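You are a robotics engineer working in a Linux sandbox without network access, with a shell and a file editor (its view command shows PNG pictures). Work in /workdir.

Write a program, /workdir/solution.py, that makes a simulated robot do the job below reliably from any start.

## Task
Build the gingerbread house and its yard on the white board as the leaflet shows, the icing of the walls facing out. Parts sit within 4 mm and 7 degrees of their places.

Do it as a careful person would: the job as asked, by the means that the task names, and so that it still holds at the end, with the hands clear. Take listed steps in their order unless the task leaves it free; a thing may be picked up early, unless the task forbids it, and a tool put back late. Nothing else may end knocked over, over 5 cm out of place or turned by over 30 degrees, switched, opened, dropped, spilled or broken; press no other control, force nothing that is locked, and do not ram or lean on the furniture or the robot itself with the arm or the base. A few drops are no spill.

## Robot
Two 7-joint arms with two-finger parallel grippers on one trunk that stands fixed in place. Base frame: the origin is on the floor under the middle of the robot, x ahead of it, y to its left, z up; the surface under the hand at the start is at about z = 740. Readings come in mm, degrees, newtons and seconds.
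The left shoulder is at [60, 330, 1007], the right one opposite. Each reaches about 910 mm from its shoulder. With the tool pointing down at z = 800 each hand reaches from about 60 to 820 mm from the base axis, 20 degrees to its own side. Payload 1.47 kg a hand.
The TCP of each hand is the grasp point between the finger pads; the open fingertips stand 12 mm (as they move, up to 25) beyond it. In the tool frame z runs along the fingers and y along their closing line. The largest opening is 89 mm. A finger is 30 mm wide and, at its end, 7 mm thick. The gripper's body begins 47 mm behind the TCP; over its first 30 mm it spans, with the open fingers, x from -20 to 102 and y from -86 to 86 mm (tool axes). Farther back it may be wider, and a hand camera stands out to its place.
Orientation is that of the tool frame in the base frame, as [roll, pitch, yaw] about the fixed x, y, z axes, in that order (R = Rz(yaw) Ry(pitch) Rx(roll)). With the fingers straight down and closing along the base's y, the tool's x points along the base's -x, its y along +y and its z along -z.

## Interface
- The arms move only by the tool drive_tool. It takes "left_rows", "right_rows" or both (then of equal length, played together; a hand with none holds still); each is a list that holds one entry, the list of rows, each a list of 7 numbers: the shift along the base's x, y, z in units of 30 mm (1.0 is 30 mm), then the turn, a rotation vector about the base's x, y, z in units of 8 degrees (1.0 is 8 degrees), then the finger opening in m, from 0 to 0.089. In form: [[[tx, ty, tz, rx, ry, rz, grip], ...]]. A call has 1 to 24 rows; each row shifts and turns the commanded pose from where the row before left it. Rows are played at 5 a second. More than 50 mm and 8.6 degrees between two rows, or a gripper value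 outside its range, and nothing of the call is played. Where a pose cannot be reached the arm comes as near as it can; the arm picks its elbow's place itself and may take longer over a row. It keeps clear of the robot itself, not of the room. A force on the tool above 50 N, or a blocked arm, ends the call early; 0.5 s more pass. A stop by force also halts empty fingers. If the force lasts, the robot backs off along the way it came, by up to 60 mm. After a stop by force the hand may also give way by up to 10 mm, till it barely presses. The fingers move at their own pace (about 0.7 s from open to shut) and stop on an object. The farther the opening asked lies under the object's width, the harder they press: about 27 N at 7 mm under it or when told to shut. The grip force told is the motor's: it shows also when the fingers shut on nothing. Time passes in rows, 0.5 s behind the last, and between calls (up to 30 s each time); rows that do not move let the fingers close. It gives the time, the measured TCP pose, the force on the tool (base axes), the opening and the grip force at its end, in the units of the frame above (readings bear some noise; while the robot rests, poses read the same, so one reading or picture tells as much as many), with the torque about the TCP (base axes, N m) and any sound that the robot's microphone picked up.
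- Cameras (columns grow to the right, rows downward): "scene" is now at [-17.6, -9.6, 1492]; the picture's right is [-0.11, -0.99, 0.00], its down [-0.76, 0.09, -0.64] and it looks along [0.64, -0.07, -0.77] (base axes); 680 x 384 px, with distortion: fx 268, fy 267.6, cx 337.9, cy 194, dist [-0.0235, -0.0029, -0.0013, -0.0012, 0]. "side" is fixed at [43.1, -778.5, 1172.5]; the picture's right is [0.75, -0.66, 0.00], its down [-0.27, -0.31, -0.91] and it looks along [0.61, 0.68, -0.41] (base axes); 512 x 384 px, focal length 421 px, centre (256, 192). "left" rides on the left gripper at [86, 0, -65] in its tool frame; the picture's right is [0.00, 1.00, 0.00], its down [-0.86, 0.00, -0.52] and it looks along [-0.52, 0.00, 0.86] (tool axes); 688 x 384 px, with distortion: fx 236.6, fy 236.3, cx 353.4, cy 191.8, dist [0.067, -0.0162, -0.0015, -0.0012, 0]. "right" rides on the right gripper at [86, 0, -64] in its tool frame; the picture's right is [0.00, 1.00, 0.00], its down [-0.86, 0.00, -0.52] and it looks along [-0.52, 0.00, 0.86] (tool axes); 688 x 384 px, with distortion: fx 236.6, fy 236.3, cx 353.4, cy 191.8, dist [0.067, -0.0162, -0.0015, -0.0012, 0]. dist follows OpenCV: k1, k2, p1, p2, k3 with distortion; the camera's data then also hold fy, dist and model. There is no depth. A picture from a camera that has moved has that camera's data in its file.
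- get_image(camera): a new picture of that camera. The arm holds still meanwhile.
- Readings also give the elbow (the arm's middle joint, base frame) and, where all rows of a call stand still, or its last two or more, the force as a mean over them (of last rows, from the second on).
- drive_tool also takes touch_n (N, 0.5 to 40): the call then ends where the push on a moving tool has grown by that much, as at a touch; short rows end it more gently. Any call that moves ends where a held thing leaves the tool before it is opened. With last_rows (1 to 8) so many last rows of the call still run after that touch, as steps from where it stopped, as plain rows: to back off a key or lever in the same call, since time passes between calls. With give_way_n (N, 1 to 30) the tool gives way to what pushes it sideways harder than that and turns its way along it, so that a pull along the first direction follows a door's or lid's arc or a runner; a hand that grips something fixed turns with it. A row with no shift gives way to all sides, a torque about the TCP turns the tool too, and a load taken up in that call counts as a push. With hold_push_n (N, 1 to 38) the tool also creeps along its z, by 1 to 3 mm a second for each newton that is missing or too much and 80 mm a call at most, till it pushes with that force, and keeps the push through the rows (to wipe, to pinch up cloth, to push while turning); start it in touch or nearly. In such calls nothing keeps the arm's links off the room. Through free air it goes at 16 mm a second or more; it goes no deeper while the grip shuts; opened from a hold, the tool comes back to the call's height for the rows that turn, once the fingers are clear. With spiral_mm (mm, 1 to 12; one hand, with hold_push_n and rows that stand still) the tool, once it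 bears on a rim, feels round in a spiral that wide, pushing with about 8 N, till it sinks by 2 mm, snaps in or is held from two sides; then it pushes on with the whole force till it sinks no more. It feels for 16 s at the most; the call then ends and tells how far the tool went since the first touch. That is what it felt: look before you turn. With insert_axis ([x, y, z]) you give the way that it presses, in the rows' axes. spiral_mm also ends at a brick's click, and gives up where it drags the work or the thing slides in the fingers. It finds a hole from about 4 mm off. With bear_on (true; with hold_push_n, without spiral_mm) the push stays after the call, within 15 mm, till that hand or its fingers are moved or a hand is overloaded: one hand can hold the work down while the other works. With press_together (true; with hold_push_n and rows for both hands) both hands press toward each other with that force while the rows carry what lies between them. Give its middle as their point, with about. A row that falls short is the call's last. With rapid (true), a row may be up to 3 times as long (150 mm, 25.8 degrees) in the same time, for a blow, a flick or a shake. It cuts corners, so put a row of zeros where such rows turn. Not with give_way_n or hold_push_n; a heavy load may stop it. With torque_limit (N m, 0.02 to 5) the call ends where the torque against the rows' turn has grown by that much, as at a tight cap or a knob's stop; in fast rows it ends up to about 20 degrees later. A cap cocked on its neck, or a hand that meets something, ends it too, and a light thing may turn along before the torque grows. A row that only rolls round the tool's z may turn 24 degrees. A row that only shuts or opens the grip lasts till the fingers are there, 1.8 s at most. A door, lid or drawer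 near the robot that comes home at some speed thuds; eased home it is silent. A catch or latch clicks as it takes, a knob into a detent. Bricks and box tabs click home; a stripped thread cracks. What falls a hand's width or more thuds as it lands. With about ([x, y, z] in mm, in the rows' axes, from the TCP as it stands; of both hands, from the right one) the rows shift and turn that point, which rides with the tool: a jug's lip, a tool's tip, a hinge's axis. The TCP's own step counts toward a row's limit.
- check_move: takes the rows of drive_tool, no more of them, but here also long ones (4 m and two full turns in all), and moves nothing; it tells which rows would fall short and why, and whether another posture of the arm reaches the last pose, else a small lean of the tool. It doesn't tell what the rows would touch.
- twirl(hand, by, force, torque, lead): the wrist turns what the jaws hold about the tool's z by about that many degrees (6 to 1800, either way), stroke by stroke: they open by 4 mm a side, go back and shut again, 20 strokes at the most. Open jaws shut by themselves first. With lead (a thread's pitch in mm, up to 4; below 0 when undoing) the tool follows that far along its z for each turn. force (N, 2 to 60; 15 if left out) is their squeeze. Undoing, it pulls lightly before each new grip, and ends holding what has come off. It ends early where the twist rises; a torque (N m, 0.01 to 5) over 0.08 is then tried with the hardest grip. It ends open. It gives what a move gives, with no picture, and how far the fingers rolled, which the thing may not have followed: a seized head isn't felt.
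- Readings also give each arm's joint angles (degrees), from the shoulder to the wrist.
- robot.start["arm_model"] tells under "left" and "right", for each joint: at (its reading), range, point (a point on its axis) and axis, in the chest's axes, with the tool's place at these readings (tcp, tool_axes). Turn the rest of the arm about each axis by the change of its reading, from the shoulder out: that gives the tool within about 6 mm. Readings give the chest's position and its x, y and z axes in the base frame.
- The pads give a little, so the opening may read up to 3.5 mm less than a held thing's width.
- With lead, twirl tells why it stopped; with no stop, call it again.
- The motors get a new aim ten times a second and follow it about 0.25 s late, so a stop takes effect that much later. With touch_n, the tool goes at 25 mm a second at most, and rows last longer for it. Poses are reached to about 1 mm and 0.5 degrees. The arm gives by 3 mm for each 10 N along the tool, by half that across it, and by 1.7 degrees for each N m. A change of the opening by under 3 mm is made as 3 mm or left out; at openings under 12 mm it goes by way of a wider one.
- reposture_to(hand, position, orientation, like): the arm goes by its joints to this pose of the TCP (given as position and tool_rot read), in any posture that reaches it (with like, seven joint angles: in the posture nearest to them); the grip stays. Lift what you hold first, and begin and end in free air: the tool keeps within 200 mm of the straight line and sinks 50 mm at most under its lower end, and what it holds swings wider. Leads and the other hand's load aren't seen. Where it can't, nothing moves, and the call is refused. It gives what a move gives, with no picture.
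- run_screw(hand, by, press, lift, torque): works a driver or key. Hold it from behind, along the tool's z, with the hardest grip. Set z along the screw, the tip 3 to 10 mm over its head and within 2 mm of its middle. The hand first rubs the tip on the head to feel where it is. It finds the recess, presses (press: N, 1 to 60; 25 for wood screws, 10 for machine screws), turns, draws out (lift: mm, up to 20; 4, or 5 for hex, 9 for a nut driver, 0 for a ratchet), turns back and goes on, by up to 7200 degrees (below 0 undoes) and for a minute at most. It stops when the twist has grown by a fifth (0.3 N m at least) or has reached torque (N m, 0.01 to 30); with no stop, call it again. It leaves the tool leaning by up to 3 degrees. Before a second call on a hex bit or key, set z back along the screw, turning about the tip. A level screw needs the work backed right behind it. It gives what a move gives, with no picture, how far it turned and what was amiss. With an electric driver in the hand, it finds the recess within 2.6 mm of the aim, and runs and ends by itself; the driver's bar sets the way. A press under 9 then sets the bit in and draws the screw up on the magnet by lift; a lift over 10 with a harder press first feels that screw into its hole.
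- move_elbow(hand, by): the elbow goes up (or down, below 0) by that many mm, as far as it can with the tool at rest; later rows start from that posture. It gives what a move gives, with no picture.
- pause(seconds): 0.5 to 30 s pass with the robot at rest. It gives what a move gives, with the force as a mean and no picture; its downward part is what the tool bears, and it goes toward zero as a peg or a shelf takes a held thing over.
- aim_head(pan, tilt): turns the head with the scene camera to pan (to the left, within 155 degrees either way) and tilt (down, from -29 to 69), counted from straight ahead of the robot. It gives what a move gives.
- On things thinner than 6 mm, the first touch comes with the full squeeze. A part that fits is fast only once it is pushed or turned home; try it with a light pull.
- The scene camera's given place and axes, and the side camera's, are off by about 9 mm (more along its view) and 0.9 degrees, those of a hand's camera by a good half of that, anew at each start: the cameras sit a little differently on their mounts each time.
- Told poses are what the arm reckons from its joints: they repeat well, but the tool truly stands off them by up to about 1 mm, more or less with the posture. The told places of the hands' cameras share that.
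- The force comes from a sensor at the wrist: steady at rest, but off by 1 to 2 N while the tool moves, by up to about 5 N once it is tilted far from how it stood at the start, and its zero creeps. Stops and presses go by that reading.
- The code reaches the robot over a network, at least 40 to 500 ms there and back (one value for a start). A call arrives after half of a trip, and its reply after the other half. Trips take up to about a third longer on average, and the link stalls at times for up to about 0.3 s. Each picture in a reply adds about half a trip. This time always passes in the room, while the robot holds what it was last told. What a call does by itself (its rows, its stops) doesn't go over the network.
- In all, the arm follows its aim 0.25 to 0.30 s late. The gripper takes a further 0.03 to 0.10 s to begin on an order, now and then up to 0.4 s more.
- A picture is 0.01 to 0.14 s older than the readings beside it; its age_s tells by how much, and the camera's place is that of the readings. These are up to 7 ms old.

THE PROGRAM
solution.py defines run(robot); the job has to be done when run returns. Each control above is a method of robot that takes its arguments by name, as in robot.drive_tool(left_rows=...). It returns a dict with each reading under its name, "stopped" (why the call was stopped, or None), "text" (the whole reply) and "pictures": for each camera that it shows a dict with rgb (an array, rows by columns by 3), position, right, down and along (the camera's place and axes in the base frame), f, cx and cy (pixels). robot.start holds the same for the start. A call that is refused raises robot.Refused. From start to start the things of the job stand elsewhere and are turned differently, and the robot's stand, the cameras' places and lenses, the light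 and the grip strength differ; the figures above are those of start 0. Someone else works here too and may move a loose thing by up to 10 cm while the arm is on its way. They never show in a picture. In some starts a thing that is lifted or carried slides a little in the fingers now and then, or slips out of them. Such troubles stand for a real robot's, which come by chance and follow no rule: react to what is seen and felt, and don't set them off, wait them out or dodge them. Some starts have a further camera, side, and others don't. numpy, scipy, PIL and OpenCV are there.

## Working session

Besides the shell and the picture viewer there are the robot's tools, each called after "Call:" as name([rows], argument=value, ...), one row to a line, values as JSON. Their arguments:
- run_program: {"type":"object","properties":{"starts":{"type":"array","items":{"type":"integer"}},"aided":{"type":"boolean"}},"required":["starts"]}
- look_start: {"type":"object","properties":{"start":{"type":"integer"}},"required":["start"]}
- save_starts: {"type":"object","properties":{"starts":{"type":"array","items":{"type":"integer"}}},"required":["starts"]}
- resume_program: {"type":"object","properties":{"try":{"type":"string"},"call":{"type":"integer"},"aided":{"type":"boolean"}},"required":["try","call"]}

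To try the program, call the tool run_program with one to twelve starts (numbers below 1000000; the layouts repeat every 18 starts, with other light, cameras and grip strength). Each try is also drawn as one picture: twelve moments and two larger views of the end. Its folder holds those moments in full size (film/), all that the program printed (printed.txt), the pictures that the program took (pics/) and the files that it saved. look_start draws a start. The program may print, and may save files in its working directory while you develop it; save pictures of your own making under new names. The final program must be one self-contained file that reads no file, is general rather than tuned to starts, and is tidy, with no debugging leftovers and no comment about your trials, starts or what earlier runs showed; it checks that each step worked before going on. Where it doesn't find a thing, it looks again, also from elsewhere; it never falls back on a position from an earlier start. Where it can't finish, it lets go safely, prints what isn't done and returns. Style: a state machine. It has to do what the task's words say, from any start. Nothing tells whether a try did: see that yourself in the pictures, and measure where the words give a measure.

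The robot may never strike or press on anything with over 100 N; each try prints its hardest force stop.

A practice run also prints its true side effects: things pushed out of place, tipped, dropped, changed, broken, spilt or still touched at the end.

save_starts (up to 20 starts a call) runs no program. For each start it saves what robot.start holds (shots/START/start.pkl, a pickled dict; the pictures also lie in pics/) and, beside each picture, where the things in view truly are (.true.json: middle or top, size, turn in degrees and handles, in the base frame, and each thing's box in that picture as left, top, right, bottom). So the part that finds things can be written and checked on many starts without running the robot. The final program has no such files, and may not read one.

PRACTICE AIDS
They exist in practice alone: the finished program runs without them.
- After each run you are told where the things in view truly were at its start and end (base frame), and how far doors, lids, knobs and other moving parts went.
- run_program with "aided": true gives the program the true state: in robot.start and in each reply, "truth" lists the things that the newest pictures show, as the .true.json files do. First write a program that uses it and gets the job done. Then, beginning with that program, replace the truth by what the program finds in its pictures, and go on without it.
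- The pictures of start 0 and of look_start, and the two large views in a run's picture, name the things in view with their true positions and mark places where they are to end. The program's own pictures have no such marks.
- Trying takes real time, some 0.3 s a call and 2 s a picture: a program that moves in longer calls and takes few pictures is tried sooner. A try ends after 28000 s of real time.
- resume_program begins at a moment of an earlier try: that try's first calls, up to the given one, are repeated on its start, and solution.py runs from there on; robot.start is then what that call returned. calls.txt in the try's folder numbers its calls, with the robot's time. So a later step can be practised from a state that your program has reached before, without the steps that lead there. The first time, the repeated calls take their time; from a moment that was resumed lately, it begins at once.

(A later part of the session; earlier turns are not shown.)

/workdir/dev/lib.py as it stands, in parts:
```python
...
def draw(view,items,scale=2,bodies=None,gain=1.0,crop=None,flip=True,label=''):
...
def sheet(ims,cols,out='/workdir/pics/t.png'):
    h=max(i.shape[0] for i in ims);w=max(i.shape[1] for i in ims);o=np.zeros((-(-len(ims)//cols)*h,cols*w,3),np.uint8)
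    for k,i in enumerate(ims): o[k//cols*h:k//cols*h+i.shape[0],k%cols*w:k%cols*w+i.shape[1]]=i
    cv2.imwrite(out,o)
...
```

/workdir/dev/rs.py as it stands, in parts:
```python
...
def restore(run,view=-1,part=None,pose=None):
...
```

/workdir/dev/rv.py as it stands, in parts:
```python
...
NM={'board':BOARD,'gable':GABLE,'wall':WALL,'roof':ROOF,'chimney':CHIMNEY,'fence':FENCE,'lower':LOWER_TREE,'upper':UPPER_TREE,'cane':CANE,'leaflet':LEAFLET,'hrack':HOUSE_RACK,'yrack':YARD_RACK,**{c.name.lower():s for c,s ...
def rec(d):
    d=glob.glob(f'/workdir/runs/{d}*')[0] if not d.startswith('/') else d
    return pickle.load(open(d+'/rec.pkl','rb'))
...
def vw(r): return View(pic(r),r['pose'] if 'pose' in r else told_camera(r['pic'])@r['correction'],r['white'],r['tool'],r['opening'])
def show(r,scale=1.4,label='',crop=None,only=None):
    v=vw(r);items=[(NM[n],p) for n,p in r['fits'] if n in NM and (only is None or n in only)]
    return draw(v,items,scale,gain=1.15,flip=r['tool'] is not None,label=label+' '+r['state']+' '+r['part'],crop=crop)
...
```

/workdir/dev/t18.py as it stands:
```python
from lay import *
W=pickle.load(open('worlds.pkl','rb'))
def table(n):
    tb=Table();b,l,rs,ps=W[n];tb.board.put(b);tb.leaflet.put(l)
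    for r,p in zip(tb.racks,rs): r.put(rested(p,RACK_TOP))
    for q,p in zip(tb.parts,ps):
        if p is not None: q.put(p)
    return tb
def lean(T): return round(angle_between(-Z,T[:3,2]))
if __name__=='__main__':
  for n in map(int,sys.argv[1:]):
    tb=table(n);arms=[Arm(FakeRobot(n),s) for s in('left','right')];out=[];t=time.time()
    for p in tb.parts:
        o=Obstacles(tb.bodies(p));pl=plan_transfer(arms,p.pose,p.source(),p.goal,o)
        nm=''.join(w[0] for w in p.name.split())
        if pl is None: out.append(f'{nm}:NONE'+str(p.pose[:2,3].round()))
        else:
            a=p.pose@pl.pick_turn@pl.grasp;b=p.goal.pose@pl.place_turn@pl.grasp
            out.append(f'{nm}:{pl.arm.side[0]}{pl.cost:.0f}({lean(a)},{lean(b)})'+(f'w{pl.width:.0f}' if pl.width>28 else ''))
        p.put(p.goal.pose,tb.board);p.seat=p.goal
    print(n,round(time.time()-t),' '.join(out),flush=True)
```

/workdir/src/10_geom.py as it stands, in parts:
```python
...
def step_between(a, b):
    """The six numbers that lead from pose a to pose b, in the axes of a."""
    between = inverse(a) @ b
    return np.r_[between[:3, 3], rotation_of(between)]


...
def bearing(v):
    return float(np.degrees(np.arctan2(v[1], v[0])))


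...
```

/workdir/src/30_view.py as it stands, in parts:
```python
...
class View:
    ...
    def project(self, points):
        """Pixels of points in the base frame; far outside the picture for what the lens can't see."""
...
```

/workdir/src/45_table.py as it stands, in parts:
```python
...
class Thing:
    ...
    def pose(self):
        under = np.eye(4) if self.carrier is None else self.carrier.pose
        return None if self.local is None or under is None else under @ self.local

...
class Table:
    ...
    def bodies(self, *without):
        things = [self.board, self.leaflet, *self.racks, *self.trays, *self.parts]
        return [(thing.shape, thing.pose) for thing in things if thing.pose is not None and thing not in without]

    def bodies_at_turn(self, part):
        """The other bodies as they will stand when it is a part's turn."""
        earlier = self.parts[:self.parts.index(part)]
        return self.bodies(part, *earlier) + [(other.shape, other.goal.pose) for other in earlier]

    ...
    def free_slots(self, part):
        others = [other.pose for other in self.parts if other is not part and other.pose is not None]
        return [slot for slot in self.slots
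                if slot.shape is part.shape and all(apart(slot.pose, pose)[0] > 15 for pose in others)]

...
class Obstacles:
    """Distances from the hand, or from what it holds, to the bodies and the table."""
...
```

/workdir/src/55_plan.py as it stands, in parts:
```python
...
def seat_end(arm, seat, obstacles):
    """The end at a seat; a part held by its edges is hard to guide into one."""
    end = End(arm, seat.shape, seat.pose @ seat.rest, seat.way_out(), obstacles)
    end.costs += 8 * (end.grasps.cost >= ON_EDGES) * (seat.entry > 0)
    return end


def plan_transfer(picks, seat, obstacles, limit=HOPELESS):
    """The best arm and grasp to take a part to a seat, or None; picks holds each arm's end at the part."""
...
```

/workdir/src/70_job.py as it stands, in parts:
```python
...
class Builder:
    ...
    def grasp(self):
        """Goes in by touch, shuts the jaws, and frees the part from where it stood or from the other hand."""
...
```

Call:
run_program(starts=[99,100,101,102,105,106], aided=true)

```text
start 99: the program ran to its end; ended at 1189 s after 553 calls; force stops 0; side effects: none; picture: runs/024_start99/film.png
truly, at the start (base frame, mm): snow board middle [522.0, -93.0, 749.0], turned -92.0 degrees; window gable middle [598.0, 273.0, 802.0], turned -93.0 degrees; door gable middle [592.0, 149.0, 802.0], turned -93.0 degrees; gingerbread wall middle [551.0, 276.0, 783.0], turned -93.0 degrees; gingerbread roof middle [425.0, 282.0, 758.0], turned -93.0 degrees; tree lower half middle [515.0, -345.0, 781.0], turned -90.0 degrees; tree upper half middle [560.0, -345.0, 783.0], turned -90.0 degrees; biscuit fence middle [470.0, -345.0, 769.0], turned -90.0 degrees; candy cane middle [546.0, -277.0, 782.0], turned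 0.0 degrees; gingerbread wall middle [544.0, 152.0, 783.0], turned -93.0 degrees; gingerbread roof middle [455.0, 126.0, 758.0], turned -90.0 degrees; tree lower half middle [515.0, -425.0, 781.0], turned -90.0 degrees; tree upper half middle [560.0, -425.0, 783.0], turned -90.0 degrees; biscuit fence middle [470.0, -425.0, 769.0], turned -90.0 degrees; candy cane middle [546.0, -493.0, 782.0], turned 0.0 degrees; biscuit chimney middle [393.0, -570.0, 762.0], turned 43.0 degrees
truly, at the end (base frame, mm): snow board middle [522.0, -93.0, 749.0], turned -92.0 degrees; window gable middle [608.0, -95.0, 800.0], turned 88.0 degrees; door gable middle [517.0, -92.0, 800.0], turned -92.0 degrees; gingerbread wall middle [564.0, -48.0, 781.0], turned 178.0 degrees; gingerbread roof middle [563.0, -53.0, 842.0], turned 88.0 degrees; tree lower half middle [453.0, 1.0, 779.0], turned 88.0 degrees; tree upper half middle [453.0, 2.0, 793.0], turned -2.0 degrees; biscuit fence middle [566.0, 15.0, 768.0], turned -2.0 degrees; candy cane middle [477.0, -47.0, 782.0], turned 88.0 degrees; gingerbread wall middle [560.0, -141.0, 781.0], turned -2.0 degrees; gingerbread roof middle [560.0, -134.0, 842.0], turned -92.0 degrees; tree lower half middle [448.0, -182.0, 779.0], turned 88.0 degrees; tree upper half middle [448.0, -182.0, 793.0], turned -2.0 degrees; biscuit fence middle [558.0, -203.0, 767.0], turned -2.0 degrees; candy cane middle [473.0, -135.0, 782.0], turned -92.0 degrees; biscuit chimney middle [562.0, -93.0, 875.0], turned 88.0 degrees
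The house and its yard are built.

start 100: the program ran to its end; ended at 1709 s after 706 calls; force stops 0; side effects: none; picture: runs/024_start100/film.png
truly, at the start (base frame, mm): snow board middle [529.0, -42.0, 749.0], turned -87.0 degrees; window gable middle [674.0, 311.0, 802.0], turned -97.0 degrees; door gable middle [659.0, 188.0, 802.0], turned -97.0 degrees; gingerbread wall middle [627.0, 317.0, 783.0], turned -97.0 degrees; gingerbread roof middle [501.0, 332.0, 758.0], turned -97.0 degrees; tree lower half middle [565.0, -295.0, 781.0], turned -90.0 degrees; tree upper half middle [610.0, -295.0, 783.0], turned -90.0 degrees; biscuit fence middle [520.0, -295.0, 769.0], turned -90.0 degrees; candy cane middle [596.0, -227.0, 782.0], turned 0.0 degrees; gingerbread wall middle [612.0, 194.0, 783.0], turned -97.0 degrees; gingerbread roof middle [481.0, 236.0, 758.0], turned 91.0 degrees; tree lower half middle [565.0, -375.0, 781.0], turned -90.0 degrees; tree upper half middle [610.0, -375.0, 783.0], turned -90.0 degrees; biscuit fence middle [520.0, -375.0, 769.0], turned -90.0 degrees; candy cane middle [596.0, -443.0, 782.0], turned 0.0 degrees; biscuit chimney middle [818.0, -329.0, 762.0], turned -159.0 degrees
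truly, at the end (base frame, mm): snow board middle [529.0, -42.0, 749.0], turned -87.0 degrees; window gable middle [614.0, -37.0, 800.0], turned 93.0 degrees; door gable middle [524.0, -42.0, 800.0], turned -87.0 degrees; gingerbread wall middle [566.0, 6.0, 781.0], turned -177.0 degrees; gingerbread roof middle [566.0, 2.0, 842.0], turned 93.0 degrees; tree lower half middle [452.0, 46.0, 779.0], turned -87.0 degrees; tree upper half middle [453.0, 46.0, 793.0], turned -177.0 degrees; biscuit fence middle [563.0, 70.0, 768.0], turned -177.0 degrees; candy cane middle [481.0, -1.0, 782.0], turned 94.0 degrees; gingerbread wall middle [571.0, -86.0, 781.0], turned 3.0 degrees; gingerbread roof middle [572.0, -80.0, 842.0], turned -87.0 degrees; tree lower half middle [461.0, -138.0, 779.0], turned 93.0 degrees; tree upper half middle [461.0, -137.0, 793.0], turned 3.0 degrees; biscuit fence middle [574.0, -149.0, 768.0], turned 3.0 degrees; candy cane middle [484.0, -89.0, 782.0], turned -87.0 degrees; biscuit chimney middle [569.0, -39.0, 875.0], turned -87.0 degrees
Not in place: red gumdrop, yellow gumdrop, purple gumdrop

start 101: the program ran to its end; ended at 1144 s after 555 calls; force stops 0; side effects: none; picture: runs/024_start101/film.png
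truly, at the start (base frame, mm): snow board middle [536.0, -53.0, 749.0], turned -92.0 degrees; window gable middle [620.0, 374.0, 802.0], turned -89.0 degrees; door gable middle [622.0, 250.0, 802.0], turned -89.0 degrees; gingerbread wall middle [572.0, 374.0, 783.0], turned -89.0 degrees; gingerbread roof middle [484.0, 375.0, 758.0], turned 165.0 degrees; tree lower half middle [565.0, -345.0, 781.0], turned -90.0 degrees; tree upper half middle [610.0, -345.0, 783.0], turned -90.0 degrees; biscuit fence middle [520.0, -345.0, 769.0], turned -90.0 degrees; candy cane middle [596.0, -277.0, 782.0], turned 0.0 degrees; gingerbread wall middle [574.0, 250.0, 783.0], turned -89.0 degrees; gingerbread roof middle [475.0, 224.0, 758.0], turned -99.0 degrees; tree lower half middle [565.0, -425.0, 781.0], turned -90.0 degrees; tree upper half middle [610.0, -425.0, 783.0], turned -90.0 degrees; biscuit fence middle [520.0, -425.0, 769.0], turned -90.0 degrees; candy cane middle [596.0, -493.0, 782.0], turned 0.0 degrees; biscuit chimney middle [793.0, -339.0, 762.0], turned 7.0 degrees
truly, at the end (base frame, mm): snow board middle [536.0, -53.0, 749.0], turned -92.0 degrees; window gable middle [621.0, -55.0, 800.0], turned 88.0 degrees; door gable middle [532.0, -52.0, 800.0], turned -92.0 degrees; gingerbread wall middle [578.0, -8.0, 781.0], turned 178.0 degrees; gingerbread roof middle [579.0, -13.0, 842.0], turned 88.0 degrees; tree lower half middle [468.0, 42.0, 779.0], turned 88.0 degrees; tree upper half middle [468.0, 43.0, 793.0], turned -2.0 degrees; biscuit fence middle [580.0, 55.0, 768.0], turned -2.0 degrees; candy cane middle [489.0, -7.0, 782.0], turned 87.0 degrees; gingerbread wall middle [574.0, -101.0, 781.0], turned -2.0 degrees; gingerbread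 roof middle [574.0, -94.0, 842.0], turned -92.0 degrees; tree lower half middle [461.0, -143.0, 779.0], turned 88.0 degrees; tree upper half middle [462.0, -143.0, 793.0], turned -2.0 degrees; biscuit fence middle [572.0, -162.0, 768.0], turned -2.0 degrees; candy cane middle [487.0, -95.0, 782.0], turned -92.0 degrees; biscuit chimney middle [576.0, -53.0, 875.0], turned 88.0 degrees
The house and its yard are built.

start 102: the program ran to its end; ended at 1124 s after 546 calls; force stops 0; side effects: none; picture: runs/024_start102/film.png
truly, at the start (base frame, mm): snow board middle [559.0, -36.0, 749.0], turned -95.0 degrees; window gable middle [708.0, 384.0, 802.0], turned -114.0 degrees; door gable middle [658.0, 270.0, 802.0], turned -114.0 degrees; gingerbread wall middle [664.0, 403.0, 783.0], turned -114.0 degrees; gingerbread roof middle [549.0, 454.0, 758.0], turned -114.0 degrees; tree lower half middle [565.0, -295.0, 781.0], turned -90.0 degrees; tree upper half middle [610.0, -295.0, 783.0], turned -90.0 degrees; biscuit fence middle [520.0, -295.0, 769.0], turned -90.0 degrees; candy cane middle [596.0, -227.0, 782.0], turned 0.0 degrees; gingerbread wall middle [614.0, 289.0, 783.0], turned -114.0 degrees; gingerbread roof middle [499.0, 340.0, 758.0], turned -114.0 degrees; tree lower half middle [565.0, -375.0, 781.0], turned -90.0 degrees; tree upper half middle [610.0, -375.0, 783.0], turned -90.0 degrees; biscuit fence middle [520.0, -375.0, 769.0], turned -90.0 degrees; candy cane middle [596.0, -443.0, 782.0], turned 0.0 degrees; biscuit chimney middle [353.0, -251.0, 762.0], turned -121.0 degrees
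truly, at the end (base frame, mm): snow board middle [559.0, -36.0, 749.0], turned -95.0 degrees; window gable middle [644.0, -43.0, 800.0], turned 85.0 degrees; door gable middle [555.0, -35.0, 800.0], turned -95.0 degrees; gingerbread wall middle [603.0, 6.0, 781.0], turned 175.0 degrees; gingerbread roof middle [603.0, 2.0, 842.0], turned 85.0 degrees; tree lower half middle [495.0, 62.0, 779.0], turned -95.0 degrees; tree upper half middle [495.0, 62.0, 793.0], turned 175.0 degrees; biscuit fence middle [608.0, 70.0, 768.0], turned 175.0 degrees; candy cane middle [515.0, 12.0, 782.0], turned 85.0 degrees; gingerbread wall middle [595.0, -86.0, 781.0], turned -5.0 degrees; gingerbread roof middle [596.0, -80.0, 842.0], turned -95.0 degrees; tree lower half middle [480.0, -121.0, 779.0], turned 85.0 degrees; tree upper half middle [479.0, -122.0, 793.0], turned -5.0 degrees; biscuit fence middle [589.0, -148.0, 768.0], turned -5.0 degrees; candy cane middle [507.0, -76.0, 782.0], turned -95.0 degrees; biscuit chimney middle [598.0, -39.0, 875.0], turned -95.0 degrees
The house and its yard are built.

start 105: the program ran to its end; ended at 1431 s after 726 calls; force stops 0; side effects: none; picture: runs/024_start105/film.png
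truly, at the start (base frame, mm): snow board middle [722.0, 45.0, 749.0], turned -108.0 degrees; window gable middle [817.0, 418.0, 802.0], turned -108.0 degrees; door gable middle [778.0, 301.0, 802.0], turned -108.0 degrees; gingerbread wall middle [771.0, 434.0, 783.0], turned -108.0 degrees; gingerbread roof middle [648.0, 473.0, 758.0], turned 117.0 degrees; tree lower half middle [715.0, -245.0, 781.0], turned -90.0 degrees; tree upper half middle [760.0, -245.0, 783.0], turned -90.0 degrees; biscuit fence middle [670.0, -245.0, 769.0], turned -90.0 degrees; candy cane middle [746.0, -177.0, 782.0], turned 0.0 degrees; gingerbread wall middle [732.0, 316.0, 783.0], turned -108.0 degrees; gingerbread roof middle [613.0, 356.0, 758.0], turned -108.0 degrees; tree lower half middle [715.0, -325.0, 781.0], turned -90.0 degrees; tree upper half middle [760.0, -325.0, 783.0], turned -90.0 degrees; biscuit fence middle [670.0, -325.0, 769.0], turned -90.0 degrees; candy cane middle [746.0, -393.0, 782.0], turned 0.0 degrees; biscuit chimney middle [525.0, -9.0, 762.0], turned 158.0 degrees
truly, at the end (base frame, mm): snow board middle [722.0, 45.0, 749.0], turned -108.0 degrees; window gable middle [803.0, 19.0, 800.0], turned 71.0 degrees; door gable middle [717.0, 48.0, 800.0], turned -108.0 degrees; gingerbread wall middle [774.0, 77.0, 781.0], turned 162.0 degrees; gingerbread roof middle [774.0, 72.0, 842.0], turned 72.0 degrees; tree lower half middle [682.0, 156.0, 779.0], turned -108.0 degrees; tree upper half middle [682.0, 157.0, 793.0], turned 162.0 degrees; biscuit fence middle [794.0, 136.0, 767.0], turned -19.0 degrees; candy cane middle [690.0, 102.0, 782.0], turned 71.0 degrees; gingerbread wall middle [745.0, -11.0, 781.0], turned -18.0 degrees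; gingerbread roof middle [746.0, -5.0, 842.0], turned -108.0 degrees; tree lower half middle [624.0, -19.0, 779.0], turned -108.0 degrees; tree upper half middle [624.0, -19.0, 793.0], turned 161.0 degrees; biscuit fence middle [726.0, -71.0, 768.0], turned 161.0 degrees; candy cane middle [662.0, 19.0, 782.0], turned -109.0 degrees; biscuit chimney middle [760.0, 33.0, 875.0], turned -108.0 degrees
The house and its yard are built.

start 106: the program ran to its end; ended at 937 s after 489 calls; force stops 0; side effects: none; picture: runs/024_start106/film.png
truly, at the start (base frame, mm): snow board middle [528.0, -22.0, 749.0], turned -90.0 degrees; window gable middle [667.0, 331.0, 802.0], turned -100.0 degrees; door gable middle [646.0, 209.0, 802.0], turned -100.0 degrees; gingerbread wall middle [620.0, 339.0, 783.0], turned -100.0 degrees; gingerbread roof middle [480.0, 378.0, 758.0], turned 71.0 degrees; tree lower half middle [565.0, -295.0, 781.0], turned -90.0 degrees; tree upper half middle [610.0, -295.0, 783.0], turned -90.0 degrees; biscuit fence middle [520.0, -295.0, 769.0], turned -90.0 degrees; candy cane middle [596.0, -227.0, 782.0], turned 0.0 degrees; gingerbread wall middle [599.0, 217.0, 783.0], turned -100.0 degrees; gingerbread roof middle [475.0, 239.0, 758.0], turned -100.0 degrees; tree lower half middle [565.0, -375.0, 781.0], turned -90.0 degrees; tree upper half middle [610.0, -375.0, 783.0], turned -90.0 degrees; biscuit fence middle [520.0, -375.0, 769.0], turned -90.0 degrees; candy cane middle [596.0, -443.0, 782.0], turned 0.0 degrees; biscuit chimney middle [374.0, -133.0, 762.0], turned -14.0 degrees
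truly, at the end (base frame, mm): snow board middle [528.0, -22.0, 749.0], turned -91.0 degrees; window gable middle [614.0, -22.0, 800.0], turned 89.0 degrees; door gable middle [524.0, -21.0, 800.0], turned -91.0 degrees; gingerbread wall middle [568.0, 25.0, 781.0], turned 179.0 degrees; gingerbread roof middle [569.0, 19.0, 842.0], turned 89.0 degrees; tree lower half middle [457.0, 71.0, 779.0], turned -91.0 degrees; tree upper half middle [457.0, 72.0, 793.0], turned 180.0 degrees; biscuit fence middle [569.0, 87.0, 768.0], turned 180.0 degrees; candy cane middle [481.0, 23.0, 782.0], turned 89.0 degrees; gingerbread wall middle [567.0, -69.0, 781.0], turned -1.0 degrees; gingerbread roof middle [567.0, -62.0, 842.0], turned -91.0 degrees; tree lower half middle [455.0, -113.0, 779.0], turned 90.0 degrees; tree upper half middle [456.0, -113.0, 793.0], turned 0.0 degrees; biscuit fence middle [567.0, -131.0, 768.0], turned -1.0 degrees; candy cane middle [480.0, -65.0, 782.0], turned -90.0 degrees; biscuit chimney middle [569.0, -21.0, 875.0], turned 89.0 degrees
The house and its yard are built.
```

```bash
cd /workdir; ./sm 024_ | grep -v ": [LR][0-9.]* c a i([-0-9]*)$"
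```

```text
== 024_start100
 ORIENT CALIBRATE SURVEY
#88 yellow gumdrop: R8.7>a free spot
#90 yellow gumdrop: R8.7>a free spot SEEK
#107 yellow gumdrop: R8.4>a free spot c Tca a Tai i(0) Tch Tch SEEK
#148 door gable: L1.3 c a i(3)(3)
#324 right fence: R2.7 c a Tai[1>2] SHOW c a i(8)(5) SHOW c a i(1)
#433 right upper tree half: R3.7 c Tca[2>20] SHOW c a i(-0)
#488 right candy cane: R3.4 c a i(8)(8) SHOW c a i(8)(0) Tch[1>4]
#531 red gumdrop: R7.1 c Tca a SLIP mf SEEK INSPECT SEEK
#608 red gumdrop: R7.1 DRAG stop mf SEEK FINISH END 1709s calls 706 pics 242 cpu 606 mem 667
== 024_start101
 ORIENT CALIBRATE SURVEY mf
#214 right roof: R6.1 c a i(7)(5) a Tai[1>1] a i(10)(-3!)
#285 right fence: R2.7 c a i(10)(-0)
#304 left lower tree half: R1.4 c a i(10)(10) SHOW c a i(10)(10) a i(0)
#346 right lower tree half: R1.4 c a i(-0) Tch[0>4]
#372 left upper tree half: R3.7 c a Tai[1>22] SHOW c a Tai[1>16] SHOW c a i(1)
#415 right upper tree half: R3.6 c Tca[2>19] SHOW c a i(0)
#480 red gumdrop: R7.1 c Tca a Tai i(-0)
#525 purple gumdrop: R7.2 c Tca a Tai i(-1) INSPECT FINISH END 1144s calls 555 pics 173 cpu 187 mem 499
== 024_start102
 ORIENT CALIBRATE ORIENT CALIBRATE SURVEY mf mf
#228 right roof: L8.0 c a i(7)(-2!)
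#289 right fence: R2.7 c a i(8)(0)
#333 right lower tree half: R1.4 c a i(8)(1)
#377 right upper tree half: R3.7 c a i(0) Tch[2>9]
#426 right candy cane: R3.7 c a i(8)(9) SHOW c a i(8)(8) a i(8)(8) a i(9)(0)
#476 red gumdrop: R7.1 c Tca a i(-1)
#516 purple gumdrop: R7.2 c a i(-0) INSPECT FINISH END 1124s calls 546 pics 172 cpu 183 mem 507
== 024_start105
 ORIENT CALIBRATE SURVEY
#114 window gable: L13.3>the other hand c
#416 right candy cane: R13.0>a rack c a i(10)(11) SHOW c a i(1)
#454 right candy cane: R11.5>a rack c a i(10)(10) SHOW c a i(0)
#487 right candy cane: R13.2>a rack c a i(11)(11) SHOW c a i(10)(11) a i(12)(12) a i(11)(10) a i(13)(13) a i(12)(0)
#552 right candy cane: R11.5>a rack c a i(10)(9) SHOW c a i(11)(11) a i(10)(10) a i(11)(11) a i(13)(13) a i(9)(-1!)
#660 yellow gumdrop: R9.5 Tap SEEK
#700 purple gumdrop: R7.2 c a i(-1) INSPECT FINISH END 1431s calls 726 pics 215 cpu 321 mem 501
== 024_start106
 ORIENT CALIBRATE SURVEY mf
#199 right roof: R6.3 Tap[53>18]
#203 right roof: L7.3 Tap[36>1]
#380 left candy cane: R3.1 c a i(1) Tch[0>5]
#461 purple gumdrop: R9.5 c a i(-0) INSPECT FINISH END 937s calls 489 pics 154 cpu 173 mem 499
== 024_start99
 ORIENT CALIBRATE SURVEY mf mf
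#102 red gumdrop:
#427 red gumdrop: L7.5>a free spot Tap SEEK
#485 red gumdrop: R7.1 c Tca a i(-0)
#523 purple gumdrop: L7.1 c a i(-0) INSPECT FINISH END 1189s calls 553 pics 180 cpu 419 mem 584
```

```bash
cd /workdir && sed -n '/#88 PLAN/,/#148 PLAN/p' runs/024_start100/log.txt | cut -c1-170 | grep -v "fit \|search\|sight"; sed -n '/#531 PLAN/,$p' runs/024_start100/log.txt | cut -c1-170 | grep -v "fit \|search\|sight\|meas [cfu]" | head -60
```

```text
236s #88 PLAN yellow gumdrop
    right cost 8.7 w17.6 to a free spot grasp [ -6.3   0.  -19.6] [0.6 0.  0.8] cam [-0.8  0.   0.6] cpu 6.5
236s #88 APPROACH 
    meas yellow v[39] s0.60 c0.74 n68  | -0.04 [ -0.2  10.5  -0.6  -0.1  -1.6 -30.1] 
      reg yellow gumdrop None [ 403.3 -550.6  742.1] [-0.0, -0.05, -1.0]
259s #90 PLAN yellow gumdrop
    right cost 8.7 w17.6 to a free spot grasp [ -6.3   0.  -19.6] [0.6 0.  0.8] cam [-0.8  0.   0.6] cpu 7.7
259s #90 APPROACH 
    meas yellow v[40] s0.50 c0.82 n67  | +0.01 [-0.4  3.6 -0.2  0.   0.9 17. ] 
268s #92 SEEK yellow gumdrop
      reg yellow gumdrop None [ 408.2 -553.3  749. ] [-0.0, -0.0, 1.0]
      reg yellow gumdrop None [ 408.2 -553.3  743.1] [0.05, -0.04, -1.0]
305s #107 PLAN yellow gumdrop
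    right cost 8.4 w17.6 to a free spot grasp [  6.3   0.  -19.6] [-0.6  0.   0.8] cam [ 0.8 -0.   0.6] cpu 6.2
305s #107 APPROACH 
    meas yellow v[48] s0.49 c0.73 n68  | +0.02 [-6.2  5.9 -0.5  0.4 -0.3 -8.2] 
321s #109 GRASP 
      grip 15.0 -> 16.8 4.2 N F [-0.8  0.8  0.2]
    learn yellow v[49] s0.46 c0.24 n60 [ 0.3  0.  -0.7 -0.   0.2 -0. ] 
331s #116 CARRY 
    meas yellow v[50] s0.38 c0.36 n60  | +0.23 [14.7  0.  -8.9 -0.  11.1  0. ] TAKEN 
336s #119 AIM 
    meas yellow v[52] s0.40 c0.65 n60  | +0.11 [ 7.3  0.  -5.7 -0.  18.2 -0. ] TAKEN 
339s #121 INSERT 
      push 3.5 [-2.1 -0.1  0.1  0.1  0.2 -0. ] op 16.5 touch
346s #126 RELEASE 
      reg yellow gumdrop None [ 442.  -334.9  758.1] [0.9, -0.0, -0.44]
      grip 29.6 -> 29.1 0.4 N F [ 1.4 -0.2  1. ]
350s #128 CHECK 
      reg yellow gumdrop None [ 442.  -334.9  758.1] [0.9, -0.0, -0.44]
    meas yellow v[53] s0.22 c0.30 n69  | +0.35 [ -4.2  -6.9  -8.5  23.1  -0.  -11.5] TAKEN 
      reg yellow gumdrop None [ 442.  -334.9  758.1] [0.9, -0.0, -0.44]
    meas yellow v[53, 54, 55] s0.21 c0.33 n196  | +0.41 [-4.2 -6.6 -8.4  9.7 -0.  -4.8] TAKEN 
357s #133 SEEK yellow gumdrop
      reg yellow gumdrop None [ 447.9 -324.3  754. ] [-0.0, -0.0, -1.0]
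      reg yellow gumdrop None [ 448.8 -323.3  753.8] [-1.0, 0.0, 0.0]
397s #148 PLAN door gable
1102s #531 PLAN red gumdrop
    right cost 7.1 w17.6 to red gumdrop grasp [ 0.   0.  30.5] [ 0.  0. -1.] cam [1. 0. 0.] cpu 0.9
1102s #531 APPROACH 
    meas red v[173] s0.77 c0.85 n71  | -0.00 [ -0.4  -0.5  -0.   -0.    0.  -12.9] 
      reg red gumdrop None [ 532.2 -517.1  749. ] [0.0, -0.0, 1.0]
1110s #533 GRASP 
      grip 15.0 -> 17.1 4.5 N F [-0.1 -0.2  1.2]
    learn red v[174] s0.68 c0.34 n62 [-0.2  0.1  0.1  0.   0.3 -0. ] 
1120s #540 CARRY 
    meas red v[175] s0.71 c0.50 n62  | +0.12 [-1.2 -0.  -0.8 -0.   4.3 -0. ] TAKEN 
1126s #543 AIM 
      STOP drive_tool stopped in row 4 (right hand): the held thing left the tool; the commanded pose is now the measured one
      move failed right [  1.5  -0.2 -28.   -0.   -0.    0.2] F [-0.2  0.1  1. ] J [ 48.  13.  -8. 127.   4.  36. -11.] spare 252
      grip 15.0 -> 14.7 0.1 N F [-0.1  0.2  1.1]
1128s #545 SEEK red gumdrop
      reg red gumdrop None [455.7 -16.1 759.2] [-0.0, 0.02, -1.0]
      reg red gumdrop None [455.3 -16.6 766.8] [1.0, -0.0, 0.0]
1171s #560 INSPECT 
      reg left candy cane None [481.2   0.7 780.9] [-0.09, 0.06, 0.99]
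1191s #566 SEEK left candy cane
      reg left candy cane None [480.5  -0.6 780.3] [-0.11, 0.08, 0.99]
1331s #608 PLAN red gumdrop
    right cost 7.1 w17.6 to red gumdrop grasp [ 0.   0.  30.5] [ 0.  0. -1.] cam [1. 0. 0.] cpu 105.7
1331s #608 DRAG 
    drag ('right', array([452.7, -17.2, 799.6, 315. ,   0. ,  -0. ,   0. ]), array([-30.,   0.,   0.]))
      STOP drive_tool stopped in row 15 (right hand): the force on the tool changed by as much as was asked; the commanded pose now 
      move failed right [-0.2 -1.  -5.2  0.   0.2 -0.2] F [ 0.1 -1.   1.2] J [ 22.  21.  17. 121.  -9.  39. -90.] spare 221
1382s #614 SEEK red gumdrop
      reg red gumdrop None [436.9 -15.5 757.2] [-0.51, 0.33, -0.79]
      reg red gumdrop None [ 637.2 -225.9  754. ] [-0.0, 0.0, 1.0]
1693s #704 FINISH 
END 1709s calls 706 pics 242 cpu 606 mem 667
```

```bash
cd /workdir/dev && cat > t51.py <<'E'
from rv import *
R=rec(sys.argv[1]);nm=sys.argv[2];ims=[]
for i in map(int,sys.argv[3:]):
    r=R[i];f=[(NM[n],p) for n,p in r['fits'] if n==nm][-1:]
    ims.append(draw(vw(r),f,3,gain=1.1,flip=r['tool'] is not None,label=f"{i} {r['state']}",crop=(300,240)) if f else show(r,.44,str(i)))
sheet(ims,6)
E
python - <<'E'
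from rv import *
R=rec('024_start100')
print([(i,r['state'][:3]) for i,r in enumerate(R) if any(n=='yellow' for n,p in r['fits']) and i<70])
print([(i,r['state'][:3]) for i,r in enumerate(R) if i>176 and i<215])
E
python t51.py 024_start100 yellow 33 34 35 36 37 38 39 40 45 46 47 48
```

```text
[(14, 'sur'), (15, 'sur'), (16, 'sur'), (17, 'sur'), (18, 'sur'), (19, 'sur'), (20, 'sur'), (33, 'sur'), (34, 'sur'), (35, 'sur'), (39, 'app'), (40, 'app'), (41, 'see'), (42, 'see'), (43, 'see'), (44, 'see'), (45, 'see'), (46, 'see'), (47, 'see'), (48, 'app'), (49, 'gra'), (50, 'car'), (52, 'aim'), (53, 'che'), (54, 'che'), (55, 'che'), (56, 'see'), (57, 'see'), (58, 'see'), (59, 'see'), (60, 'see'), (61, 'see'), (62, 'see')]
[(177, 'see'), (178, 'see'), (179, 'see'), (180, 'see'), (181, 'see'), (182, 'see'), (183, 'see'), (184, 'ins'), (185, 'ins'), (186, 'ins'), (187, 'see'), (188, 'see'), (189, 'see'), (190, 'see'), (191, 'see'), (192, 'see'), (193, 'see'), (194, 'see'), (195, 'see'), (196, 'see'), (197, 'see'), (198, 'see'), (199, 'see'), (200, 'see'), (201, 'see'), (202, 'see'), (203, 'see'), (204, 'see'), (205, 'see'), (206, 'see'), (207, 'see'), (208, 'see'), (209, 'see'), (210, 'see'), (211, 'see'), (212, 'see'), (213, 'see'), (214, 'see')]
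```

View /workdir/pics/t.png

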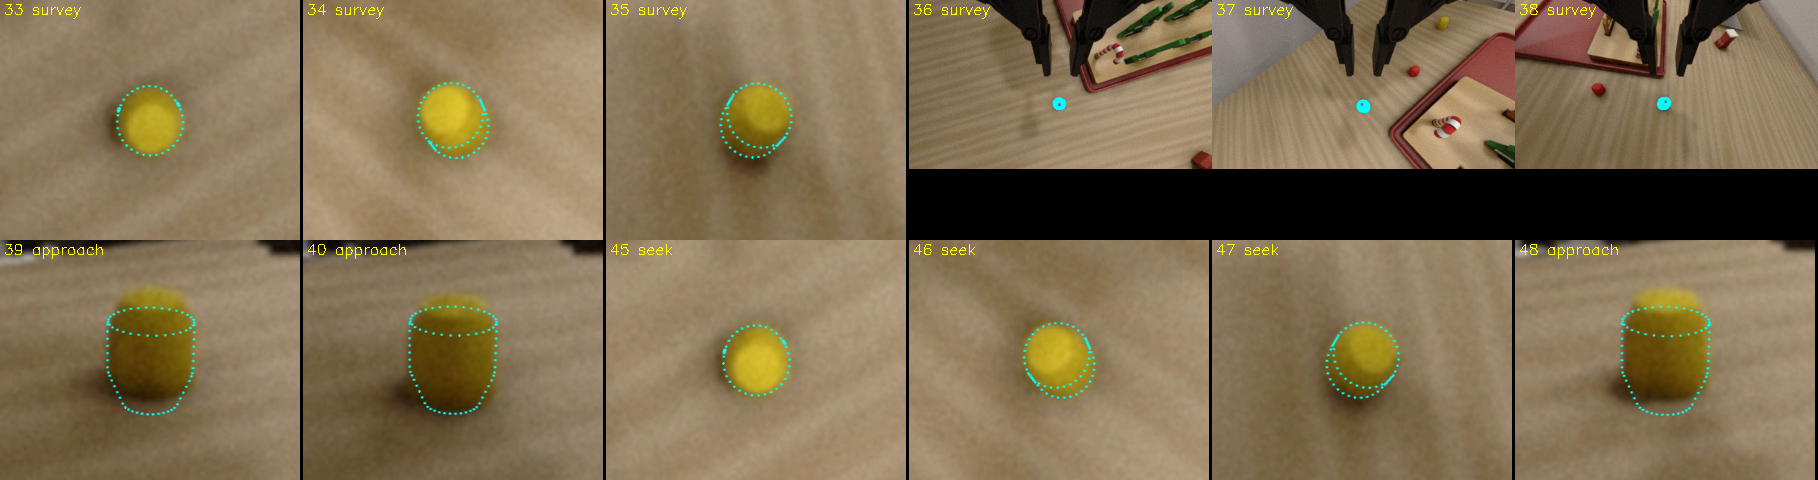

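```bash
cd /workdir/dev && sed -n '/#614 SEEK/,$p' ../runs/024_start100/log.txt | cut -c1-130 | grep -v "fit \|rack" | head -32; python - <<'E'
from rv import *
R=rec('024_start100')
ids=[i for i,r in enumerate(R) if i>190 and any(n=='red' for n,p in r['fits'])]
print(ids[:12])
ims=[]
for i in [181,182,183]+ids[1:10]:
    v=vw(R[i]);u=v.project(np.array([[447.,-16,767]]))[0]
    im=cv2.resize(v.rgb[:,:,::-1].astype(np.uint8),None,fx=3,fy=3,interpolation=cv2.INTER_CUBIC);im=cv2.getRectSubPix(im,(300,260),(float(u[0]*3),float(u[1]*3)))[::-1,::-1].copy();cv2.putText(im,str(i),(3,14),0,.5,(255,0,0),1);ims.append(im)
sheet(ims,6)
E
```

```text
1382s #614 SEEK red gumdrop
    sight red v[205, 206, 207, 208] s0.51 c0.37 n206 [-1.6  1.   0.4 -0.8 -0.2  0. ] 
    search red v[205, 206, 207, 208] s0.50 c0.37 n205 [435.9 -13.  754.1] 
    search red v[205, 206, 207, 208] s0.58 c0.34 n140 [435.8 -13.  761.9] 
    search red v[205, 206, 207, 208] s0.53 c0.35 n115 [435.6 -13.1 761.5] 
    search red v[205, 206, 207, 208] s0.59 c0.34 n198 [435.6 -13.9 751.6] 
    sight red v[209, 210, 211] s0.41 c0.61 n185 [-2.2  1.2 -0.7 -0.6 -0.8  0. ] 
    search red v[209, 210, 211] s0.41 c0.59 n179 [436.5 -11.9 751.3] 
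    search red v[209, 210, 211] s0.42 c0.56 n129 [436.4 -12.  761.4] 
    search red v[209, 210, 211] s0.58 c0.54 n148 [436.9 -11.3 761.5] 
    search red v[209, 210, 211] s0.55 c0.58 n187 [435.6 -13.4 750.2] 
    sight red v[212, 213, 214, 215, 216, 217, 218, 219] s0.47 c0.60 n517 [-1.3  0.6  2.  -0.4 -0.1  0.1] 
    search red v[212, 213, 214, 215, 216, 217, 218, 219] s0.48 c0.61 n520 [435.5 -13.4 756.1] 
    search red v[212, 213, 214, 215, 216, 217, 218, 219] s0.52 c0.56 n374 [435.4 -13.7 766.4] 
    search red v[212, 213, 214, 215, 216, 217, 218, 219] s0.56 c0.51 n351 [437.1 -12.  763.8] 
    search red v[212, 213, 214, 215, 216, 217, 218, 219] s0.55 c0.51 n497 [433.2 -16.8 752.9] 
    sight red v[216, 217, 218, 219, 220, 221] s0.47 c0.67 n329 [-1.1  0.4  2.3 -0.   0.5 -0. ] 
    search red v[216, 217, 218, 219, 220, 221] s0.47 c0.68 n326 [435.3 -13.5 756.4] 
    search red v[216, 217, 218, 219, 220, 221] s0.50 c0.62 n253 [435.5 -13.7 766.6] 
    search red v[216, 217, 218, 219, 220, 221] s0.55 c0.58 n233 [437.1 -12.3 762.6] 
    search red v[216, 217, 218, 219, 220, 221] s0.57 c0.58 n291 [433.9 -18.4 752.5] 
    search red v[218, 219, 220, 221, 222, 223] s0.40 c0.52 n280 [435.9 -12.7 752.9] 
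    search red v[218, 219, 220, 221, 222, 223] s0.47 c0.50 n218 [436.2 -13.  763.8] 
    search red v[218, 219, 220, 221, 222, 223] s0.55 c0.49 n209 [435.2 -10.3 764.4] 
      reg red gumdrop None [436.9 -15.5 757.2] [-0.51, 0.33, -0.79]
    sight red v[224, 225, 226] s0.38 c0.59 n185 [-2.   0.9 -0.8 -0.4 -0.   0. ] 
    search red v[224, 225, 226] s0.41 c0.56 n184 [436.4 -12.2 751.3] 
    search red v[224, 225, 226] s0.44 c0.53 n130 [436.3 -11.9 762.3] 
    search red v[224, 225, 226] s0.56 c0.51 n153 [435.5 -10.9 764.9] 
    search red v[224, 225, 226] s0.57 c0.53 n194 [433.5 -14.8 751.1] 
    search red v[223, 224, 225, 226, 227, 228] s0.57 c0.35 n86 [ 637.3 -226.   745.9] 
    search red v[223, 224, 225, 226, 227, 228] s0.63 c0.26 n49 [ 628.5 -200.5  744.3] 
[205, 206, 207, 208, 209, 210, 211, 212, 213, 214, 215, 216]
```

View /workdir/pics/t.png

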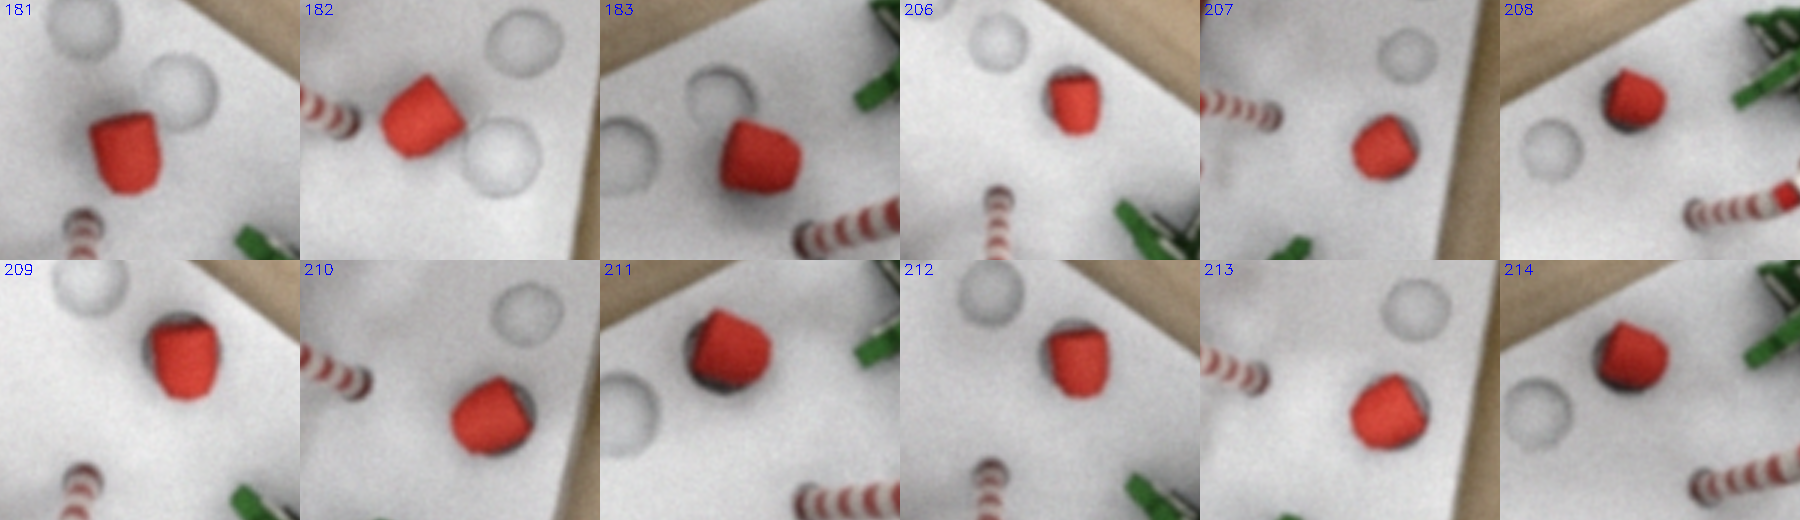

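```bash
cd /workdir/dev && cat rs.py; sed -n '/#416 PLAN/,/#640/p' ../runs/024_start105/log.txt | grep "cost\|PLAN\|reg" | cut -c1-150 | head -24; cat > t52.py <<'E'
from rs import *
for call in (416,454,487):
    b=restore('024_start105',call);part=b.table.parts[14];ob=Obstacles(b.table.bodies(part));b.part=part
    picks=b.picks(part,ob);j=plan_transfer(picks,part.goal,ob)
    print(call,part.pose[:3,3],bearing(part.pose[:3,0]),j and (j.cost,j.arm.side,j.width,j.grasp[:3,2]))
E
python t52.py
```

```text
from t18 import *
from rv import *
def restore(run,view=-1,part=None,pose=None):
    "builder with the table as it was believed at a view"
    S=pickle.load(open(glob.glob(f'/workdir/runs/{run}*/snaps.pkl')[0],'rb'));s=S[max(S)] if view==-1 else S[view]
    class R: start=s['start'];Refused=Exception
    b=Builder(R);T=[b.table.board,b.table.leaflet,*b.table.racks,*b.table.parts]
    for t,(c,local,seat) in zip(T,s['things']):
        t.carrier,t.local=None if c is None else T[c],local
        if isinstance(t,Part): t.seat=t.goal if seat=='goal' else None if seat is None else b.table.slots[seat]
    for r in b.table.racks:
        if r.local[2,3]>760:
            r.local=r.local@shift(0,0,-2)
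            for p in b.table.parts:
                if p.carrier is r: p.local=shift(0,0,2)@p.local
    b.part=next((p for p in b.table.parts if not p.done),None)
    return b
def why(b,p,arms=None):
    o=Obstacles(b.table.bodies(p))
    for arm,e in b.picks(p,o).items():
        for w in np.unique(e.grasps.width):
            ix=np.flatnonzero((e.grasps.width==w));st=arm.strain(e.tools[:,ix]).min(0);fin=ix[np.isfinite(e.least[ix])]
            ok=[(round(c,1),lean(e.tools[t,i])) for i in fin[np.argsort(e.least[fin])][:600] for c,t in [e.best(i,60)] if t is not None]
            print(arm.side,w,'n',len(ix),'reach',np.isfinite(st).sum(),'ground',len(fin),'free',len(ok),sorted(ok)[:3])
824s #416 PLAN right candy cane
    right cost 13.0 w7.8 to a rack grasp [ 6.6  0.  52.5] [ 0.2  0.  -1. ] cam [1.  0.  0.2] cpu 19.1
      reg right candy cane a rack [ 746.2 -393.4  780.8] [-0.03, -0.0, 1.0]
      reg right candy cane a rack [ 745.8 -177.1  780.8] [-0.04, -0.0, 1.0]
      reg right candy cane a rack [ 745.8 -177.1  780.8] [-0.04, -0.0, 1.0]
      reg right candy cane a rack [ 746.4 -176.3  780.8] [-0.04, -0.01, 1.0]
904s #454 PLAN right candy cane
    right cost 11.5 w7.8 to a rack grasp [ 6.6  0.  52.5] [ 0.2  0.  -1. ] cam [1.  0.  0.2] cpu 18.7
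      reg right candy cane a rack [ 746.  -176.9  780.8] [-0.04, -0.02, 1.0]
      reg right candy cane a rack [ 745.9 -393.7  780.8] [-0.04, 0.0, 1.0]
      reg right candy cane a rack [ 745.9 -393.7  780.8] [-0.04, 0.0, 1.0]
      reg right candy cane a rack [ 746.  -393.6  780.8] [-0.04, -0.0, 1.0]
977s #487 PLAN right candy cane
    right cost 13.2 w7.8 to a rack grasp [ 6.6  0.  52.5] [ 0.2  0.  -1. ] cam [1.  0.  0.2] cpu 18.9
      reg right candy cane a rack [ 746.  -393.4  780.8] [-0.04, -0.0, 1.0]
      reg right candy cane a rack [ 746.6 -176.3  780.8] [-0.04, -0.0, 1.0]
      reg right candy cane a rack [ 746.6 -176.3  780.8] [-0.04, -0.0, 1.0]
      reg right candy cane a rack [ 746.1 -176.8  780.7] [-0.04, -0.01, 1.0]
1089s #552 PLAN right candy cane
    right cost 11.5 w7.8 to a rack grasp [ 6.6  0.  52.5] [ 0.2  0.  -1. ] cam [1.  0.  0.2] cpu 21.5
      reg right candy cane a rack [ 746.2 -176.9  780.8] [-0.04, -0.01, 1.0]
      reg right candy cane a rack [ 746.3 -393.7  780.8] [-0.04, 0.0, 1.0]
      reg right candy cane a rack [ 746.3 -393.7  780.8] [-0.04, 0.0, 1.0]
      reg right candy cane a rack [ 746.8 -394.   781. ] [-0.03, -0.0, 1.0]
416 [ 731.98 -393.59  745.05] -0.49299988472728934 (np.float64(21.87886753311149), 'right', np.float64(7.8), array([ 0.  ,  0.34, -0.94]))
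454 [ 735.04 -176.39  744.98] -1.7812903953259578 (np.float64(17.666243534274873), 'right', np.float64(7.8), array([ 0.  ,  0.64, -0.77]))
487 [ 734.67 -393.66  744.99] -0.13147128828075413 (np.float64(22.284608993077324), 'right', np.float64(7.8), array([ 0.  ,  0.34, -0.94]))
```

```bash
cd /workdir/dev && cat > t52.py <<'E'
from rs import *
b=restore('024_start105',416);part=b.table.parts[14];ob=Obstacles(b.table.bodies(part));b.part=part
picks=b.picks(part,ob);later=Obstacles(b.table.bodies_at_turn(part))
for seat in b.table.free_slots(part):
    f=plan_transfer(picks,seat,ob)
    for nm,o in (('later',later),('now',ob)):
        s=plan_transfer({arm: seat_end(arm, seat, o) for arm in b.arms}, part.goal, o)
        print(nm,seat.pose[:3,3],round(bearing(seat.pose[:3,0])),f and round(f.cost,1),s and (round(s.cost,1),s.arm.side,s.grasp[:3,2],s.grasp[:3,0]))
for p in b.table.parts: print(p.name,p.done,step_between(p.goal.pose,p.pose))
E
python t52.py
```

```text
later [ 733.84 -177.6   744.99] 0 1.5 (np.float64(7.6), 'right', array([ 0.,  0., -1.]), array([1., 0., 0.]))
now [ 733.84 -177.6   744.99] 0 1.5 (np.float64(25.8), 'right', array([ 0.  ,  0.64, -0.77]), array([-0.  ,  0.77,  0.64]))
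later [ 731.98 -393.59  745.05] 0 1.5 (np.float64(5.9), 'right', array([ 0.,  0., -1.]), array([1., 0., 0.]))
now [ 731.98 -393.59  745.05] 0 1.5 (np.float64(29.9), 'right', array([ 0.  ,  0.34, -0.94]), array([-0.  ,  0.94,  0.34]))
later [ 733.84 -177.6   744.99] 180 18.7 (np.float64(3.3), 'right', array([-0.17,  0.  , -0.98]), array([-0.98,  0.  ,  0.17]))
now [ 733.84 -177.6   744.99] 180 18.7 None
later [ 731.98 -393.59  745.05] 180 22.0 (np.float64(3.3), 'right', array([-0.17,  0.  , -0.98]), array([-0.98,  0.  ,  0.17]))
now [ 731.98 -393.59  745.05] 180 22.0 (np.float64(26.4), 'right', array([ 0.  ,  0.64, -0.77]), array([-0.  ,  0.77,  0.64]))
door gable True [ 0.08 -0.14 -0.05 -0.07  0.01 -0.41]
window gable True [-0.08  0.06 -0.02 -0.31 -0.04  0.13]
left wall True [ 0.02  0.06 -0.01 -0.43  0.01 -0.1 ]
right wall True [ 0.01  0.05 -0.01 -0.39  0.01  0.25]
left roof True [ 1.15 -0.53 -0.17 -0.51  0.04  0.25]
right roof True [ 1.18 -0.99 -0.05  0.19  0.02  0.02]
chimney True [  -0.28   -0.01   -0.02    0.08   -0.71 -179.69]
left fence True [ -0.31   0.12   0.03  -0.07   0.57 179.29]
right fence True [ 0.45  0.06 -0.05 -0.06  0.05 -0.23]
left lower tree half True [  -0.06    0.3    -0.01    0.04    0.28 -179.81]
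right lower tree half True [ 0.07 -0.02  0.01 -0.02  0.03  0.06]
left upper tree half True [ -0.03   0.26  -0.01   0.03   0.76 179.89]
right upper tree half True [ 0.01 -0.   -0.01 -0.26  0.02 -0.08]
left candy cane True [ 0.    0.   -0.02 -0.04  2.15  0.38]
right candy cane False [379.49 198.17  12.39  -3.79   0.   108.02]
red gumdrop False [364.07  88.74  -9.4    0.     0.01  92.74]
yellow gumdrop False [ 505.51  342.07  -14.42   -0.01    0.   -136.74]
purple gumdrop False [ 256.55   46.55   -9.39   -0.01    0.01 -101.94]
```

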